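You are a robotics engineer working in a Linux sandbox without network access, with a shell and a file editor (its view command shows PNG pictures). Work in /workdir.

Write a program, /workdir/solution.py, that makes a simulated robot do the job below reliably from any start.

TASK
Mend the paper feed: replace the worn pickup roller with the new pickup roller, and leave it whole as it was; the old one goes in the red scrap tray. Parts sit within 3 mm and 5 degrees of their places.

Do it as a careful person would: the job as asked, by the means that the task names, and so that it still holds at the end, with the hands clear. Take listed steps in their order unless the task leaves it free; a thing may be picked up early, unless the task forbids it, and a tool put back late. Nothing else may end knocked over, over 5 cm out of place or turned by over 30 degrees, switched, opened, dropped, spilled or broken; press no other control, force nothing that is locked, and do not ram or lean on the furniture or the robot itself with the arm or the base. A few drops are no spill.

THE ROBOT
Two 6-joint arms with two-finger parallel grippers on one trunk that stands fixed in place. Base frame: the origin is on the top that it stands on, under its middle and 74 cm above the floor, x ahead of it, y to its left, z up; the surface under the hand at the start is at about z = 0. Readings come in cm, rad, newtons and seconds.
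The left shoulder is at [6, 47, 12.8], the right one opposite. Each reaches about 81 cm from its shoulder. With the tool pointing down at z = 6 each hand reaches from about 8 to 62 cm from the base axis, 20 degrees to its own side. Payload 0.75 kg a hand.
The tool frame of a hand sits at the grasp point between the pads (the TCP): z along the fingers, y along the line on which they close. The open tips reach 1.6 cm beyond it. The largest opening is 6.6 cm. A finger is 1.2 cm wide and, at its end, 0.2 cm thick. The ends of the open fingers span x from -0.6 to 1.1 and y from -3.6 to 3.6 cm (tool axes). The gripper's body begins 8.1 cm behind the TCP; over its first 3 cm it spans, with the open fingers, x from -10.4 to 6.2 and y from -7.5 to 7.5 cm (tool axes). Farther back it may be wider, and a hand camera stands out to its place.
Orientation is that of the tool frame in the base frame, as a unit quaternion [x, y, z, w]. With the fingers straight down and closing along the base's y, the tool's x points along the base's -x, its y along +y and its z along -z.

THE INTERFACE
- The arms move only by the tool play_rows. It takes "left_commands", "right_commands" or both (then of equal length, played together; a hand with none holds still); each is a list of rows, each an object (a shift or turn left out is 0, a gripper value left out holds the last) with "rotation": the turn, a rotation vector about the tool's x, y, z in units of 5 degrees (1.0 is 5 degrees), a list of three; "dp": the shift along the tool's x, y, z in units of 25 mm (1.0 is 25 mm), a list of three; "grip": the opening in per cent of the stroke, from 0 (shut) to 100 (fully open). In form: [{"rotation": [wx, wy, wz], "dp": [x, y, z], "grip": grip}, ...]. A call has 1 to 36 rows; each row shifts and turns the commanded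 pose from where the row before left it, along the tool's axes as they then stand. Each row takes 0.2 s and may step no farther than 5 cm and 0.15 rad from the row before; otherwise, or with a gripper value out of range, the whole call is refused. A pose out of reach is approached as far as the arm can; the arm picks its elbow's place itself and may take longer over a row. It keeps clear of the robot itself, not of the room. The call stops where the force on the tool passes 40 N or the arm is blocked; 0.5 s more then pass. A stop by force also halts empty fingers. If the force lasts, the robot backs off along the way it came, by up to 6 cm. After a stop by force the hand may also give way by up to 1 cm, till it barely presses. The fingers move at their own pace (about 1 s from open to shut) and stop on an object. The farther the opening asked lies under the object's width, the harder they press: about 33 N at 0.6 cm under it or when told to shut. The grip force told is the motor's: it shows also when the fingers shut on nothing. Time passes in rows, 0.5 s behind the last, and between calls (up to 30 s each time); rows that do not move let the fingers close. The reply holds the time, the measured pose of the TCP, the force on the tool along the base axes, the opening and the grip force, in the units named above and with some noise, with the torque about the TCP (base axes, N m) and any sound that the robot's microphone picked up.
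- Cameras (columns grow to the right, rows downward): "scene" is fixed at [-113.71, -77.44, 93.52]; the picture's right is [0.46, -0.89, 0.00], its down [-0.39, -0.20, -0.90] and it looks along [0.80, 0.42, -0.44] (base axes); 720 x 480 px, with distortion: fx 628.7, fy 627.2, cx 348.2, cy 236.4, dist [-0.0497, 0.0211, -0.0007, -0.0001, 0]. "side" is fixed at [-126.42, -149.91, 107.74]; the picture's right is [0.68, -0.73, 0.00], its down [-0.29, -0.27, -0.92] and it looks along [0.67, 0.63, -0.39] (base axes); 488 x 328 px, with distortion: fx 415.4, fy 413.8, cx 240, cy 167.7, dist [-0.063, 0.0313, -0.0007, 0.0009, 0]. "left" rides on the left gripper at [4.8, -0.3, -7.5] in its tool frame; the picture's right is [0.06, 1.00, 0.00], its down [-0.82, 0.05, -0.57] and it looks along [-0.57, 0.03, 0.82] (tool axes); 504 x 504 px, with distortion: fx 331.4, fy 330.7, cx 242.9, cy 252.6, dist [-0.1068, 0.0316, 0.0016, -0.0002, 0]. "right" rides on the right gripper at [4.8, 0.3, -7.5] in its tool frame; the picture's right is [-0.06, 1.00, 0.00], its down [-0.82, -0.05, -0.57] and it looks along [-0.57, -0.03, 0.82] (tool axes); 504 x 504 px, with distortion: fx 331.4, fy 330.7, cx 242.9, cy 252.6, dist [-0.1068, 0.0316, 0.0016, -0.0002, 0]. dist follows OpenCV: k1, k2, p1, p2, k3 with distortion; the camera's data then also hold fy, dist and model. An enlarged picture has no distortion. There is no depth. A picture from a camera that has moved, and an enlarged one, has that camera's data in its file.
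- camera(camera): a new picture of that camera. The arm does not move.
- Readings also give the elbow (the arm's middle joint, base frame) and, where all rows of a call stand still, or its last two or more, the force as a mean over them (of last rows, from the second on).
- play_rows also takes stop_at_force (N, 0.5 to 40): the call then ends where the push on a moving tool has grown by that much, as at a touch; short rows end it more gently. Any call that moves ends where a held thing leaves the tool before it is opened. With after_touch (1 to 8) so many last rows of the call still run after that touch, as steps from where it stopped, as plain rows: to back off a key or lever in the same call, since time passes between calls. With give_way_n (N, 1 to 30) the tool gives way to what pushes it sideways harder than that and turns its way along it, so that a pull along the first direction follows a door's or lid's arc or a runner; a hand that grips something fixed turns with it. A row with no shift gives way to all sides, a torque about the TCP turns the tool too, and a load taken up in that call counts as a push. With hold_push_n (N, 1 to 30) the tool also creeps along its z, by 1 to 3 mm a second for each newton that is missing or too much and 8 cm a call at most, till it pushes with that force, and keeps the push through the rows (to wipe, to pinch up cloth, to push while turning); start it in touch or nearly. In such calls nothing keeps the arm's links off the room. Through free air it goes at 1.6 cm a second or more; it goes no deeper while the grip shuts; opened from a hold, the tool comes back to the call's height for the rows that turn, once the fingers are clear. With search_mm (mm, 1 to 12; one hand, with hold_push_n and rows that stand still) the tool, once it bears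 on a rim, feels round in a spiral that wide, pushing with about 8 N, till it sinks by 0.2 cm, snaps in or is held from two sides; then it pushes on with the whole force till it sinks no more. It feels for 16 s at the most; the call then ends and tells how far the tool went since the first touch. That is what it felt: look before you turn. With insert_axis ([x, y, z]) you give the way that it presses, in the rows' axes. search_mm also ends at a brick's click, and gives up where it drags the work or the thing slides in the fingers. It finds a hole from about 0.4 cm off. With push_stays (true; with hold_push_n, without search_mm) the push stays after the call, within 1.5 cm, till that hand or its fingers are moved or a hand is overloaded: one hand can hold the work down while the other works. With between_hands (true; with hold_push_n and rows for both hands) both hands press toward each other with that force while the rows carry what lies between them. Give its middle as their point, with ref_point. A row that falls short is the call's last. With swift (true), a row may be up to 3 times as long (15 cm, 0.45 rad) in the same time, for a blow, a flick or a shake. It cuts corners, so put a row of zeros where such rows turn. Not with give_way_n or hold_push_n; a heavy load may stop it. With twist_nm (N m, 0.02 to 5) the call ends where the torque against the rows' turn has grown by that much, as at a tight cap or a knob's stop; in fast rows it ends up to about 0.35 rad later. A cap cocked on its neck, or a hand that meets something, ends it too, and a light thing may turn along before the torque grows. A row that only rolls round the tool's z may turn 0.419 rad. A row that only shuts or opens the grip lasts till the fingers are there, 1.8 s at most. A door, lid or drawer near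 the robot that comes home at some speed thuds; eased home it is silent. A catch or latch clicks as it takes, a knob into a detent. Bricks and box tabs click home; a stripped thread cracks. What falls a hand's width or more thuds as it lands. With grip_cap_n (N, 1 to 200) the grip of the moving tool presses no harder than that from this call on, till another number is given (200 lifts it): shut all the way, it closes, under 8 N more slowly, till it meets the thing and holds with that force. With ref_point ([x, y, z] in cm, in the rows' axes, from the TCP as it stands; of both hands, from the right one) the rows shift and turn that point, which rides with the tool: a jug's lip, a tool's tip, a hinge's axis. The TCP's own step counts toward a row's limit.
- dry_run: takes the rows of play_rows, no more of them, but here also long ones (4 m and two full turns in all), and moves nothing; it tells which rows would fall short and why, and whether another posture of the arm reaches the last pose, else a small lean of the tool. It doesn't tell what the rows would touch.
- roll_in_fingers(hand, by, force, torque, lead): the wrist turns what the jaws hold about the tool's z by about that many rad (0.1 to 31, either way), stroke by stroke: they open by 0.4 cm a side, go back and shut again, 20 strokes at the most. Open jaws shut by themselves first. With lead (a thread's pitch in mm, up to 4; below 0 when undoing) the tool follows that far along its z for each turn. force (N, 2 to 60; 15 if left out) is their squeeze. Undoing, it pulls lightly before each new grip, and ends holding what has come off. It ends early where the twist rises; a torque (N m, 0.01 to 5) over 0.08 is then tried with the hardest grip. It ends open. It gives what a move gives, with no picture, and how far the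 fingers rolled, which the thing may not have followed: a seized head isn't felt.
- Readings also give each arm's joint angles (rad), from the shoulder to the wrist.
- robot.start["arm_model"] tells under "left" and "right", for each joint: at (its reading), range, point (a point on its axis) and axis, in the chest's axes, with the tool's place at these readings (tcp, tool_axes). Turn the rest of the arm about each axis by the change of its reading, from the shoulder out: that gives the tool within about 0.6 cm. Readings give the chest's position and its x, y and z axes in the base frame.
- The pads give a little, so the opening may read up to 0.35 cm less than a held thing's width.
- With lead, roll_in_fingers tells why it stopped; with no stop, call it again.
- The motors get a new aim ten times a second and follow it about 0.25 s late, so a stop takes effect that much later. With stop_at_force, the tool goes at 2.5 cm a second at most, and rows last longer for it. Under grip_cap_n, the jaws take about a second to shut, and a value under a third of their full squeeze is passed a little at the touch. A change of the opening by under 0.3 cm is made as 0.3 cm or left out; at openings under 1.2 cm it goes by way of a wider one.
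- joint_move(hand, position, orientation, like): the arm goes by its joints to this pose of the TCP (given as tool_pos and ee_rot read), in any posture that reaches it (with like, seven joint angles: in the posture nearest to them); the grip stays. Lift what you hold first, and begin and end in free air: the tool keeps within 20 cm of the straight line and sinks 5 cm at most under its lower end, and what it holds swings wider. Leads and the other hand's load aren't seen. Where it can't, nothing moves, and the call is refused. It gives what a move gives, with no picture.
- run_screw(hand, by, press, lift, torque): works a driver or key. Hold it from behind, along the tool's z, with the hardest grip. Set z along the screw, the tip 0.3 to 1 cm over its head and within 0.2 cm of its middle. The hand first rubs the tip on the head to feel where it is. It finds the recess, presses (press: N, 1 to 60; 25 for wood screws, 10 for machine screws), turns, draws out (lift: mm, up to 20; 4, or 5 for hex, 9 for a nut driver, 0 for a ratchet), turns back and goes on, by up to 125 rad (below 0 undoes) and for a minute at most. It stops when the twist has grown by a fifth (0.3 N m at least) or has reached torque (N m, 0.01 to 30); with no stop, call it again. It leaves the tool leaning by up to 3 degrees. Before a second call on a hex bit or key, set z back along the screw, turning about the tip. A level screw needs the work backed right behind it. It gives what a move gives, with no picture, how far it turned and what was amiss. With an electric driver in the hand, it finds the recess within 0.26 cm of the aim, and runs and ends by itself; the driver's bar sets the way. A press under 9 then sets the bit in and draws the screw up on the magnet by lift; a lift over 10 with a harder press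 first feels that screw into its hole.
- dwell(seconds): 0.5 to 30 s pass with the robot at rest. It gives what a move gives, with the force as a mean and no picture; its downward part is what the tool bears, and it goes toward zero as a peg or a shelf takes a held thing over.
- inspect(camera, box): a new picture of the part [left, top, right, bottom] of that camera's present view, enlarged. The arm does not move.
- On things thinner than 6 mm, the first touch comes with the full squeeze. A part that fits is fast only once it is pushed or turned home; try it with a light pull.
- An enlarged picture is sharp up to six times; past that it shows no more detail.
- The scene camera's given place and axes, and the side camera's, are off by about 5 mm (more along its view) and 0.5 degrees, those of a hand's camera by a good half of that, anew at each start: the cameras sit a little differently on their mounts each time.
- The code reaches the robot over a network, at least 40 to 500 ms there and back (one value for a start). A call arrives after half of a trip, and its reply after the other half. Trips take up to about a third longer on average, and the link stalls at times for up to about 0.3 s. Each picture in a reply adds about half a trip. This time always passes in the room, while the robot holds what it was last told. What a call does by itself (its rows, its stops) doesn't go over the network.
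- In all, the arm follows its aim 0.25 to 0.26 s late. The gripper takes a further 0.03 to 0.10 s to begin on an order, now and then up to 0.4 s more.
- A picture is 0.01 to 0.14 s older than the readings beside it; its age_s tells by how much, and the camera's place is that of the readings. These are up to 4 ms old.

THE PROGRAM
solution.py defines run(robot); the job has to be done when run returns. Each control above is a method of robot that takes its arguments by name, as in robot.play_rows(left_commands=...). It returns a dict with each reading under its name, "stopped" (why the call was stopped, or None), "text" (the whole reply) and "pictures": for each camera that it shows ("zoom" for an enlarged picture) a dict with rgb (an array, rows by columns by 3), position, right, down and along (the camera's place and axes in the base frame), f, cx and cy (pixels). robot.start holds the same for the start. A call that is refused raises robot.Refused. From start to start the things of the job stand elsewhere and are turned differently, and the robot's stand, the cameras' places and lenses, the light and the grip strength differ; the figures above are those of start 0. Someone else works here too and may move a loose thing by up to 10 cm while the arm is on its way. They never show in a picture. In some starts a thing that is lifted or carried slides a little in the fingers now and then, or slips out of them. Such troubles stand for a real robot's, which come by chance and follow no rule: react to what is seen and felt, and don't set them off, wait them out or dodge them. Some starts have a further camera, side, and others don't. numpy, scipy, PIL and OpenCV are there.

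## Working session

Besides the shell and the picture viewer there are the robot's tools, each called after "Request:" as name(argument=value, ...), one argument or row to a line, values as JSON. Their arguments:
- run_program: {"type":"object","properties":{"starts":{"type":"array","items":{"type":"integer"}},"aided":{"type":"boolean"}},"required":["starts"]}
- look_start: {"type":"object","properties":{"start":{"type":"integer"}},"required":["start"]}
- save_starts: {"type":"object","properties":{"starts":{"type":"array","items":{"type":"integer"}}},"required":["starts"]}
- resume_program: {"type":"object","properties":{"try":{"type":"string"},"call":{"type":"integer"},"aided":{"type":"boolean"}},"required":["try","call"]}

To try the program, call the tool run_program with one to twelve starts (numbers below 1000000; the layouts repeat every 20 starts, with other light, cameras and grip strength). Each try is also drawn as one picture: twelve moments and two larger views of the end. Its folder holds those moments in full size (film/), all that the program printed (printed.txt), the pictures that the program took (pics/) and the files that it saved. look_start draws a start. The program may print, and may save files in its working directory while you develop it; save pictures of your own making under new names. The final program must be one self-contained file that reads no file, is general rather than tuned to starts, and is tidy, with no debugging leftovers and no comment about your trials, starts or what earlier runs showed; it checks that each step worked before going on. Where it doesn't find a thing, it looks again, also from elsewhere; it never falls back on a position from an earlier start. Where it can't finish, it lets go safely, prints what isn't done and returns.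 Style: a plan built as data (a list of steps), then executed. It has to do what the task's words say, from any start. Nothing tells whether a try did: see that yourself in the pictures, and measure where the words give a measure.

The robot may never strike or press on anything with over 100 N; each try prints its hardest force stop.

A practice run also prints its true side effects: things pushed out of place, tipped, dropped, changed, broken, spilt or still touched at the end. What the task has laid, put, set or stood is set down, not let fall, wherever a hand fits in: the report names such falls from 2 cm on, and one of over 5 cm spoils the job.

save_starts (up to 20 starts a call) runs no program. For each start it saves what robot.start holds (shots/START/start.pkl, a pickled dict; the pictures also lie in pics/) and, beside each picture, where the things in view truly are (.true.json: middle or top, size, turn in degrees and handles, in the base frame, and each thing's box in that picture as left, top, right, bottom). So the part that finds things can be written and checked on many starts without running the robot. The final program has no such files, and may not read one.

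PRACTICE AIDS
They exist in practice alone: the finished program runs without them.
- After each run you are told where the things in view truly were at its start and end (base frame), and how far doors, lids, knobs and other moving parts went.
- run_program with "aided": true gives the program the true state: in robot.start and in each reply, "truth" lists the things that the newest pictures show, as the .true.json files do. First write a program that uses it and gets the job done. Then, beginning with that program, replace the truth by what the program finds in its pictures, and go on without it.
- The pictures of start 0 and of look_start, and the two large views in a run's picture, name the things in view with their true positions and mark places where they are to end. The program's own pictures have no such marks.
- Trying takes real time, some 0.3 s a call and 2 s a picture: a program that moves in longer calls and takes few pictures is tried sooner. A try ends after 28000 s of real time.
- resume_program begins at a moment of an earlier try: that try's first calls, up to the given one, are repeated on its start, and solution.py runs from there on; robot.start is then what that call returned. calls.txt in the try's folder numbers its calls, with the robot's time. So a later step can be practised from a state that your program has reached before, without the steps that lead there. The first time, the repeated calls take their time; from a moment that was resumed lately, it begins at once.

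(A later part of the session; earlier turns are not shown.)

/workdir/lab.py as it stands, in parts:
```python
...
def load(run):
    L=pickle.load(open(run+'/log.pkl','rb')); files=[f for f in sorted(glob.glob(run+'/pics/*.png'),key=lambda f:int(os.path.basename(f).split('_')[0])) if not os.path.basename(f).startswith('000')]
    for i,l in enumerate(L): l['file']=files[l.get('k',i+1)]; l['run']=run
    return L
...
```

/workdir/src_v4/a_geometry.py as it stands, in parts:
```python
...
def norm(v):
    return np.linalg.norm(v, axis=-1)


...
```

```bash
cd /workdir && cat > m3.py <<'E'
# rows: the pictures around the first pair of whole pictures taken without a move or zoom between them
import glob,cv2,numpy as np,sys,json
rows=[]
for run in sys.argv[1:]:
    fs=sorted(glob.glob(f'runs/{run}/pics/*.png')); P=[np.array(json.load(open(f[:-3]+'json'))['position']) for f in fs]
    whole=[i for i,f in enumerate(fs) if 'zoom' not in f and int(f.split('/')[-1][:3])>60]
    i=next(a for a,b in zip(whole,whole[1:]) if np.linalg.norm(P[a]-P[b])<0.3)
    ims=[]
    for f in fs[i:i+8]:
        im=cv2.resize(cv2.imread(f),(220,220),interpolation=cv2.INTER_AREA); cv2.putText(im,run[9:]+' '+f.split('/')[-1][:-4],(3,16),0,0.5,(0,255,255),2); ims.append(im)
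    rows.append(np.hstack(ims))
cv2.imwrite('v/m.png',np.vstack(rows))
E
python3 m3.py 033_start300002 033_start303305 033_start309912
```

```text
(no output)
```

View /workdir/v/m.png

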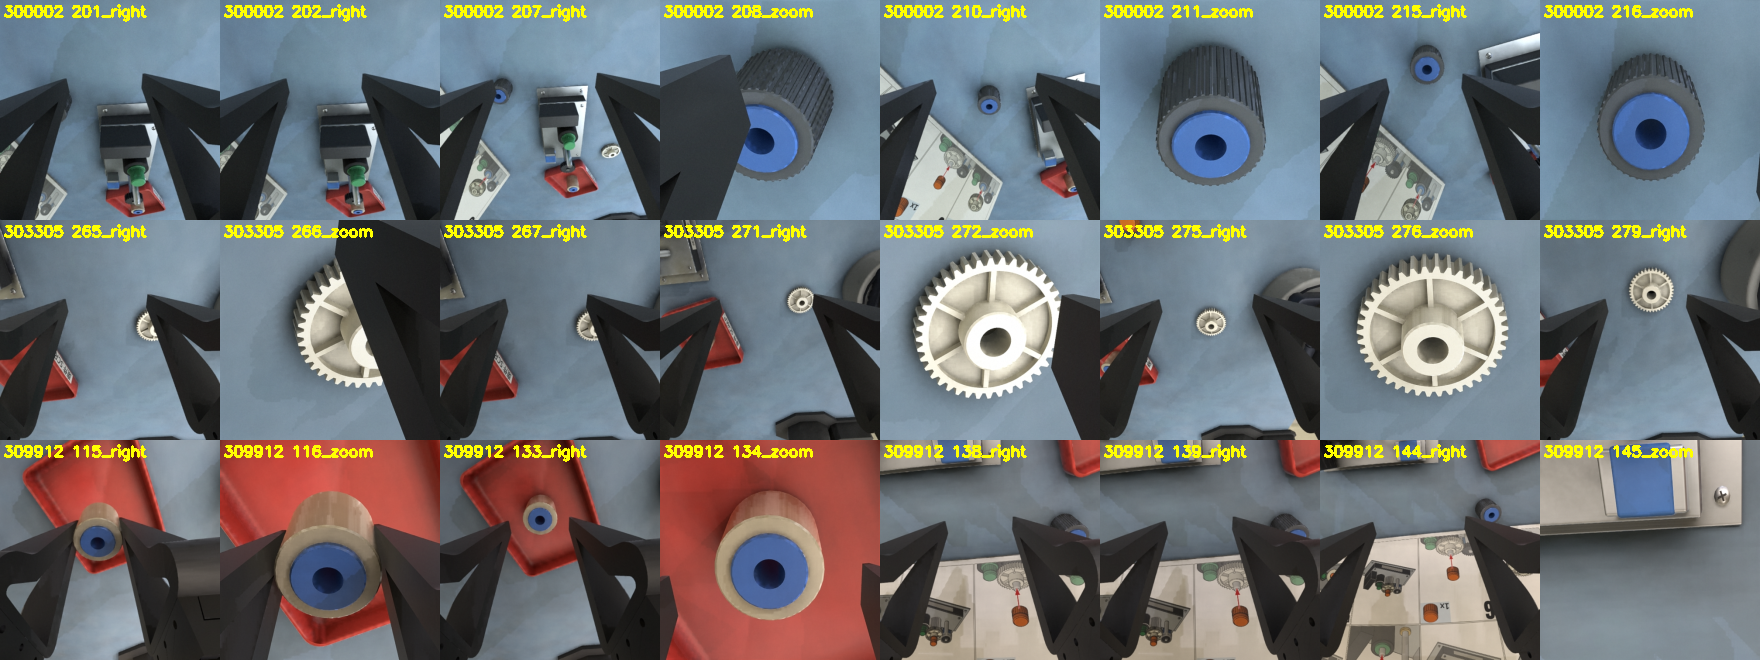

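Request:
run_program(
  starts=[400010,401111,402213,403314,404416,405517,406618,407719,408803,409906,410115,411212],
)

```text
start 400010: the program ran to its end; ended at 383 s after 321 calls; force stops 0; side effects: none; picture: runs/034_start400010/film.png
truly, at the start (base frame, cm): brake roller middle [24.0, -2.6, 4.4], turned -90.0 degrees; new pickup roller middle [30.9, -2.2, 1.7], turned 136.0 degrees; feed gear middle [24.0, 0.6, 6.9], turned -90.0 degrees; green shaft clip middle [24.0, -2.6, 6.9], turned -90.0 degrees; orange shaft clip middle [24.0, 0.6, 8.5], turned -90.0 degrees; worn pickup roller middle [24.0, 0.6, 4.4], turned -90.0 degrees; red scrap tray top [13.4, 21.8, 0.4], turned -105.0 degrees; leaflet middle [46.9, 9.5, 13.3], turned -97.0 degrees; scrap tray middle [13.4, 21.8, 1.2], turned -105.0 degrees
truly, at the end (base frame, cm): brake roller middle [24.0, -2.6, 4.4], turned -90.0 degrees; new pickup roller middle [24.0, 0.6, 4.4], turned 144.0 degrees; feed gear middle [24.0, 0.6, 6.9], turned -88.0 degrees; green shaft clip middle [24.0, -2.6, 6.9], turned -90.0 degrees; orange shaft clip middle [24.0, 0.6, 8.5], turned -89.0 degrees; worn pickup roller middle [13.6, 22.4, 2.1], turned -86.0 degrees; red scrap tray top [13.4, 21.9, 0.4], turned -105.0 degrees; scrap tray middle [13.4, 21.9, 1.2], turned -105.0 degrees; leaflet middle [46.9, 9.5, 13.3], turned -97.0 degrees; ream of copy paper middle [55.8, -52.3, 7.5], turned 2.0 degrees; ream of copy paper middle [56.0, -52.0, 2.5], turned -2.0 degrees
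The paper feed is mended.

start 401111: the program ran to its end; ended at 353 s after 287 calls; force stops 0; side effects: none; picture: runs/034_start401111/film.png
truly, at the start (base frame, cm): brake roller middle [19.0, -17.6, 4.4], turned -90.0 degrees; new pickup roller middle [12.2, -31.8, 1.7], turned -113.0 degrees; feed gear middle [19.0, -14.4, 6.9], turned -90.0 degrees; orange shaft clip middle [19.0, -14.4, 8.5], turned -90.0 degrees; worn pickup roller middle [19.0, -14.4, 4.4], turned -90.0 degrees; red scrap tray top [18.8, 5.8, 0.4], turned -77.0 degrees; leaflet middle [47.8, -6.5, 13.3], turned -80.0 degrees; box of gel pens middle [53.0, 41.0, 1.3], turned -82.0 degrees
truly, at the end (base frame, cm): brake roller middle [19.0, -17.6, 4.4], turned -90.0 degrees; new pickup roller middle [19.0, -14.4, 4.4], turned -100.0 degrees; feed gear middle [19.0, -14.4, 6.9], turned -90.0 degrees; green shaft clip middle [19.0, -17.6, 6.9], turned -90.0 degrees; orange shaft clip middle [19.0, -14.4, 8.5], turned -90.0 degrees; worn pickup roller middle [19.1, 5.0, 2.1], turned -91.0 degrees; red scrap tray top [18.8, 5.9, 0.4], turned -77.0 degrees; box of gel pens middle [53.0, 41.0, 1.3], turned -82.0 degrees; scrap tray middle [18.8, 5.9, 1.2], turned -77.0 degrees; leaflet middle [47.8, -6.5, 13.3], turned -80.0 degrees; ream of copy paper middle [50.8, -67.3, 7.5], turned 2.0 degrees
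The paper feed is mended.

start 402213: the program ran to its end; ended at 344 s after 279 calls; force stops 0; side effects: none; picture: runs/034_start402213/film.png
truly, at the start (base frame, cm): brake roller middle [19.0, -17.6, 4.4], turned -90.0 degrees; new pickup roller middle [28.6, -22.9, 1.7], turned 37.0 degrees; feed gear middle [19.0, -14.4, 6.9], turned -90.0 degrees; green shaft clip middle [19.0, -17.6, 6.9], turned -90.0 degrees; orange shaft clip middle [19.0, -14.4, 8.5], turned -90.0 degrees; worn pickup roller middle [19.0, -14.4, 4.4], turned -90.0 degrees; red scrap tray top [13.8, 7.6, 0.4], turned -66.0 degrees; box of gel pens middle [53.0, 41.0, 1.3], turned -82.0 degrees; ream of copy paper middle [50.8, -67.3, 7.5], turned 2.0 degrees; ream of copy paper middle [51.0, -67.0, 2.5], turned -2.0 degrees; leaflet middle [44.1, -16.1, 13.3], turned -89.0 degrees
truly, at the end (base frame, cm): brake roller middle [19.0, -17.6, 4.4], turned -90.0 degrees; new pickup roller middle [19.0, -14.4, 4.4], turned 52.0 degrees; feed gear middle [19.0, -14.4, 6.9], turned -90.0 degrees; green shaft clip middle [19.0, -17.6, 6.9], turned -90.0 degrees; orange shaft clip middle [19.0, -14.4, 8.5], turned -91.0 degrees; worn pickup roller middle [13.8, 7.6, 2.1], turned -90.0 degrees; red scrap tray top [13.8, 7.6, 0.4], turned -66.0 degrees; leaflet middle [44.1, -16.1, 13.3], turned -89.0 degrees; box of gel pens middle [53.0, 41.0, 1.3], turned -82.0 degrees; scrap tray middle [13.8, 7.6, 1.2], turned -66.0 degrees; ream of copy paper middle [50.8, -67.3, 7.5], turned 2.0 degrees
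The paper feed is mended.

start 403314: the program ran to its end; ended at 386 s after 324 calls; force stops 0; side effects: none; picture: runs/034_start403314/film.png
truly, at the start (base frame, cm): brake roller middle [29.0, -2.6, 4.4], turned -90.0 degrees; new pickup roller middle [15.4, -14.4, 1.7], turned 112.0 degrees; feed gear middle [29.0, 0.6, 6.9], turned -90.0 degrees; green shaft clip middle [29.0, -2.6, 6.9], turned -90.0 degrees; orange shaft clip middle [29.0, 0.6, 8.5], turned -90.0 degrees; worn pickup roller middle [29.0, 0.6, 4.4], turned -90.0 degrees; red scrap tray top [15.2, 0.2, 0.4], turned 113.0 degrees; leaflet middle [57.7, 14.0, 13.3], turned -102.0 degrees; scrap tray middle [15.2, 0.2, 1.2], turned 113.0 degrees
truly, at the end (base frame, cm): brake roller middle [29.0, -2.6, 4.4], turned -90.0 degrees; new pickup roller middle [29.0, 0.6, 4.4], turned 112.0 degrees; feed gear middle [29.0, 0.6, 6.9], turned -88.0 degrees; green shaft clip middle [29.0, -2.6, 6.9], turned -90.0 degrees; orange shaft clip middle [29.0, 0.6, 8.5], turned -89.0 degrees; worn pickup roller middle [15.0, 0.4, 2.1], turned -88.0 degrees; red scrap tray top [15.2, 0.1, 0.4], turned 113.0 degrees; leaflet middle [57.7, 14.0, 13.3], turned -102.0 degrees; ream of copy paper middle [60.8, -52.3, 7.5], turned 2.0 degrees; scrap tray middle [15.2, 0.1, 1.2], turned 113.0 degrees
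The paper feed is mended.

start 404416: the program ran to its end; ended at 371 s after 352 calls; force stops 0; side effects: none; picture: runs/034_start404416/film.png
truly, at the start (base frame, cm): brake roller middle [29.0, -7.6, 4.4], turned -90.0 degrees; new pickup roller middle [24.7, -22.4, 1.7], turned -139.0 degrees; feed gear middle [29.0, -4.4, 6.9], turned -90.0 degrees; green shaft clip middle [29.0, -7.6, 6.9], turned -90.0 degrees; orange shaft clip middle [29.0, -4.4, 8.5], turned -90.0 degrees; worn pickup roller middle [29.0, -4.4, 4.4], turned -90.0 degrees; red scrap tray top [23.8, 17.4, 0.4], turned -89.0 degrees; scrap tray middle [23.8, 17.4, 1.2], turned -89.0 degrees; leaflet middle [55.1, 2.8, 13.3], turned -92.0 degrees
truly, at the end (base frame, cm): brake roller middle [29.0, -7.6, 4.4], turned -90.0 degrees; new pickup roller middle [29.0, -4.4, 4.4], turned -139.0 degrees; feed gear middle [29.0, -4.4, 6.9], turned -93.0 degrees; green shaft clip middle [29.0, -7.6, 6.9], turned -90.0 degrees; orange shaft clip middle [29.0, -4.4, 8.5], turned -91.0 degrees; worn pickup roller middle [23.8, 17.6, 2.1], turned 88.0 degrees; red scrap tray top [23.8, 17.5, 0.4], turned -89.0 degrees; scrap tray middle [23.8, 17.5, 1.2], turned -89.0 degrees
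The paper feed is mended.

start 405517: the program ran to its end; ended at 355 s after 345 calls; force stops 0; side effects: none; picture: runs/034_start405517/film.png
truly, at the start (base frame, cm): brake roller middle [29.0, -12.6, 4.4], turned -90.0 degrees; new pickup roller middle [17.4, -18.8, 1.7], turned -111.0 degrees; feed gear middle [29.0, -9.4, 6.9], turned -90.0 degrees; green shaft clip middle [29.0, -12.6, 6.9], turned -90.0 degrees; orange shaft clip middle [29.0, -9.4, 8.5], turned -90.0 degrees; worn pickup roller middle [29.0, -9.4, 4.4], turned -90.0 degrees; red scrap tray top [34.5, 10.9, 0.4], turned -79.0 degrees; scrap tray middle [34.5, 10.9, 1.2], turned -79.0 degrees; leaflet middle [54.1, -15.9, 13.3], turned -94.0 degrees
truly, at the end (base frame, cm): brake roller middle [29.0, -12.6, 4.4], turned -90.0 degrees; new pickup roller middle [29.0, -9.4, 4.4], turned -110.0 degrees; feed gear middle [29.0, -9.4, 6.9], turned -90.0 degrees; green shaft clip middle [29.0, -12.6, 6.9], turned -90.0 degrees; orange shaft clip middle [29.0, -9.4, 8.5], turned -90.0 degrees; worn pickup roller middle [34.4, 12.0, 2.1], turned -122.0 degrees; red scrap tray top [34.4, 11.0, 0.4], turned -79.0 degrees; scrap tray middle [34.4, 11.0, 1.2], turned -79.0 degrees; leaflet middle [54.1, -15.9, 13.3], turned -94.0 degrees
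The paper feed is mended.

start 406618: the program ran to its end; ended at 309 s after 314 calls; force stops 0; side effects: none; picture: runs/034_start406618/film.png
truly, at the start (base frame, cm): brake roller middle [34.0, -2.6, 4.4], turned -90.0 degrees; new pickup roller middle [27.8, 5.8, 1.7], turned 88.0 degrees; feed gear middle [34.0, 0.6, 6.9], turned -90.0 degrees; green shaft clip middle [34.0, -2.6, 6.9], turned -90.0 degrees; orange shaft clip middle [34.0, 0.6, 8.5], turned -90.0 degrees; worn pickup roller middle [34.0, 0.6, 4.4], turned -90.0 degrees; red scrap tray top [33.4, 18.3, 0.4], turned -100.0 degrees; scrap tray middle [33.4, 18.3, 1.2], turned -100.0 degrees; leaflet middle [53.1, -11.9, 13.3], turned -95.0 degrees
truly, at the end (base frame, cm): brake roller middle [34.0, -2.6, 4.4], turned -90.0 degrees; new pickup roller middle [34.0, 0.6, 4.4], turned 11.0 degrees; feed gear middle [34.0, 0.6, 6.9], turned -90.0 degrees; green shaft clip middle [34.0, -2.6, 6.9], turned -90.0 degrees; orange shaft clip middle [34.0, 0.6, 8.5], turned -87.0 degrees; worn pickup roller middle [33.6, 19.3, 2.1], turned -88.0 degrees; red scrap tray top [33.4, 18.2, 0.4], turned -100.0 degrees; scrap tray middle [33.4, 18.2, 1.2], turned -100.0 degrees; leaflet middle [53.1, -11.9, 13.3], turned -95.0 degrees
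The paper feed is mended.

start 407719: the program ran to its end; ended at 375 s after 370 calls; force stops 0; side effects: none; picture: runs/034_start407719/film.png
truly, at the start (base frame, cm): brake roller middle [34.0, 2.4, 4.4], turned -90.0 degrees; new pickup roller middle [30.7, -16.2, 1.7], turned 49.0 degrees; feed gear middle [34.0, 5.6, 6.9], turned -90.0 degrees; green shaft clip middle [34.0, 2.5, 6.9], turned -90.0 degrees; orange shaft clip middle [34.0, 5.6, 8.5], turned -90.0 degrees; worn pickup roller middle [34.0, 5.6, 4.4], turned -90.0 degrees; red scrap tray top [34.9, 29.9, 0.4], turned -123.0 degrees; scrap tray middle [34.9, 29.9, 1.2], turned -123.0 degrees; leaflet middle [61.3, 6.9, 13.3], turned -108.0 degrees
truly, at the end (base frame, cm): brake roller middle [34.0, 2.4, 4.4], turned -90.0 degrees; new pickup roller middle [34.0, 5.6, 4.4], turned 48.0 degrees; feed gear middle [34.0, 5.6, 6.9], turned -90.0 degrees; green shaft clip middle [34.0, 2.5, 6.9], turned -90.0 degrees; orange shaft clip middle [34.0, 5.6, 8.5], turned -95.0 degrees; worn pickup roller middle [35.2, 30.0, 2.1], turned -91.0 degrees; red scrap tray top [35.0, 29.9, 0.4], turned -123.0 degrees; scrap tray middle [35.0, 29.9, 1.2], turned -123.0 degrees
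The paper feed is mended.

start 408803: the program ran to its end; ended at 418 s after 392 calls; force stops 0; side effects: none; picture: runs/034_start408803/film.png
truly, at the start (base frame, cm): brake roller middle [24.0, -7.6, 4.4], turned -90.0 degrees; new pickup roller middle [24.2, 7.2, 1.7], turned 108.0 degrees; feed gear middle [24.0, -4.4, 6.9], turned -90.0 degrees; green shaft clip middle [24.0, -7.6, 6.9], turned -90.0 degrees; orange shaft clip middle [24.0, -4.4, 8.5], turned -90.0 degrees; worn pickup roller middle [24.0, -4.4, 4.4], turned -90.0 degrees; red scrap tray top [12.9, 17.5, 0.4], turned -123.0 degrees; leaflet middle [43.3, 1.7, 13.3], turned -89.0 degrees; scrap tray middle [12.9, 17.5, 1.2], turned -123.0 degrees
truly, at the end (base frame, cm): brake roller middle [24.0, -7.6, 4.4], turned -90.0 degrees; new pickup roller middle [24.0, -4.4, 4.4], turned -73.0 degrees; feed gear middle [24.0, -4.4, 6.9], turned -90.0 degrees; green shaft clip middle [24.0, -7.6, 6.9], turned -90.0 degrees; orange shaft clip middle [24.0, -4.4, 8.5], turned -90.0 degrees; worn pickup roller middle [13.0, 17.5, 2.1], turned -90.0 degrees; red scrap tray top [12.9, 17.6, 0.4], turned -123.0 degrees; scrap tray middle [12.9, 17.6, 1.2], turned -123.0 degrees; leaflet middle [43.3, 1.7, 13.3], turned -89.0 degrees; ream of copy paper middle [55.8, -57.3, 7.5], turned 2.0 degrees
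The paper feed is mended.

start 409906: the program ran to its end; ended at 380 s after 353 calls; force stops 0; side effects: none; picture: runs/034_start409906/film.png
truly, at the start (base frame, cm): brake roller middle [29.0, -7.6, 4.4], turned -90.0 degrees; new pickup roller middle [17.7, -9.2, 1.7], turned 48.0 degrees; feed gear middle [29.0, -4.4, 6.9], turned -90.0 degrees; green shaft clip middle [29.0, -7.6, 6.9], turned -90.0 degrees; orange shaft clip middle [29.0, -4.4, 8.5], turned -90.0 degrees; worn pickup roller middle [29.0, -4.4, 4.4], turned -90.0 degrees; red scrap tray top [26.6, 19.8, 0.4], turned -98.0 degrees; scrap tray middle [26.6, 19.8, 1.2], turned -98.0 degrees; leaflet middle [53.8, -10.1, 13.3], turned -101.0 degrees
truly, at the end (base frame, cm): brake roller middle [29.0, -7.6, 4.4], turned -90.0 degrees; new pickup roller middle [29.0, -4.4, 4.4], turned 48.0 degrees; feed gear middle [29.0, -4.4, 6.9], turned -92.0 degrees; green shaft clip middle [29.0, -7.6, 6.9], turned -90.0 degrees; orange shaft clip middle [29.0, -4.4, 8.5], turned -90.0 degrees; worn pickup roller middle [26.6, 19.9, 2.1], turned 88.0 degrees; red scrap tray top [26.6, 19.9, 0.4], turned -98.0 degrees; scrap tray middle [26.6, 19.9, 1.2], turned -98.0 degrees; leaflet middle [53.8, -10.1, 13.3], turned -101.0 degrees
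The paper feed is mended.

start 410115: the program ran to its end; ended at 397 s after 361 calls; force stops 0; side effects: none; picture: runs/034_start410115/film.png
truly, at the start (base frame, cm): brake roller middle [34.0, -7.6, 4.4], turned -90.0 degrees; new pickup roller middle [26.3, -18.3, 1.7], turned -35.0 degrees; feed gear middle [34.0, -4.4, 6.9], turned -90.0 degrees; green shaft clip middle [34.0, -7.6, 6.9], turned -90.0 degrees; orange shaft clip middle [34.0, -4.4, 8.5], turned -90.0 degrees; worn pickup roller middle [34.0, -4.4, 4.4], turned -90.0 degrees; red scrap tray top [28.9, 16.6, 0.4], turned -72.0 degrees; scrap tray middle [28.9, 16.6, 1.2], turned -72.0 degrees; leaflet middle [56.9, 5.5, 13.3], turned -79.0 degrees
truly, at the end (base frame, cm): brake roller middle [34.0, -7.6, 4.4], turned -90.0 degrees; new pickup roller middle [34.0, -4.4, 4.4], turned -34.0 degrees; feed gear middle [34.0, -4.4, 6.9], turned -91.0 degrees; green shaft clip middle [34.0, -7.6, 6.9], turned -90.0 degrees; orange shaft clip middle [34.0, -4.4, 8.5], turned -87.0 degrees; worn pickup roller middle [28.7, 17.0, 2.1], turned -93.0 degrees; red scrap tray top [28.8, 16.7, 0.4], turned -72.0 degrees; scrap tray middle [28.8, 16.7, 1.2], turned -72.0 degrees
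The paper feed is mended.

start 411212: the program ran to its end; ended at 385 s after 281 calls; force stops 0; side effects: none; picture: runs/034_start411212/film.png
truly, at the start (base frame, cm): brake roller middle [19.0, -17.6, 4.4], turned -90.0 degrees; new pickup roller middle [27.0, -8.6, 1.7], turned -77.0 degrees; feed gear middle [19.0, -14.4, 6.9], turned -90.0 degrees; green shaft clip middle [19.0, -17.6, 6.9], turned -90.0 degrees; orange shaft clip middle [19.0, -14.4, 8.5], turned -90.0 degrees; worn pickup roller middle [19.0, -14.4, 4.4], turned -90.0 degrees; red scrap tray top [17.6, 3.3, 0.4], turned -68.0 degrees; box of gel pens middle [53.0, 41.0, 1.3], turned -82.0 degrees; ream of copy paper middle [50.8, -67.3, 7.5], turned 2.0 degrees; ream of copy paper middle [51.0, -67.0, 2.5], turned -2.0 degrees; leaflet middle [43.8, -9.6, 13.3], turned -85.0 degrees
truly, at the end (base frame, cm): brake roller middle [19.0, -17.6, 4.4], turned -90.0 degrees; new pickup roller middle [19.0, -14.4, 4.4], turned 13.0 degrees; feed gear middle [19.0, -14.4, 6.9], turned -92.0 degrees; green shaft clip middle [19.0, -17.6, 6.9], turned -90.0 degrees; orange shaft clip middle [19.0, -14.4, 8.5], turned -114.0 degrees; worn pickup roller middle [17.7, 3.0, 2.1], turned -93.0 degrees; red scrap tray top [17.6, 3.4, 0.4], turned -68.0 degrees; leaflet middle [43.8, -9.6, 13.3], turned -85.0 degrees; box of gel pens middle [53.0, 41.0, 1.3], turned -82.0 degrees; scrap tray middle [17.6, 3.4, 1.2], turned -68.0 degrees; ream of copy paper middle [50.8, -67.3, 7.5], turned 2.0 degrees
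The paper feed is mended.
```

```bash
cd /workdir && md5sum solution.py solution_v4.py && python3 -m py_compile solution.py && wc -l solution.py && grep -n -E "open\(|np\.load|pickle|imread|imwrite|truth" solution.py; grep -n "^def run" solution.py
```

```text
216908a8452f5e2b6c55fc883af570d9  solution.py
216908a8452f5e2b6c55fc883af570d9  solution_v4.py
1638 solution.py
1631:def run(robot):
```

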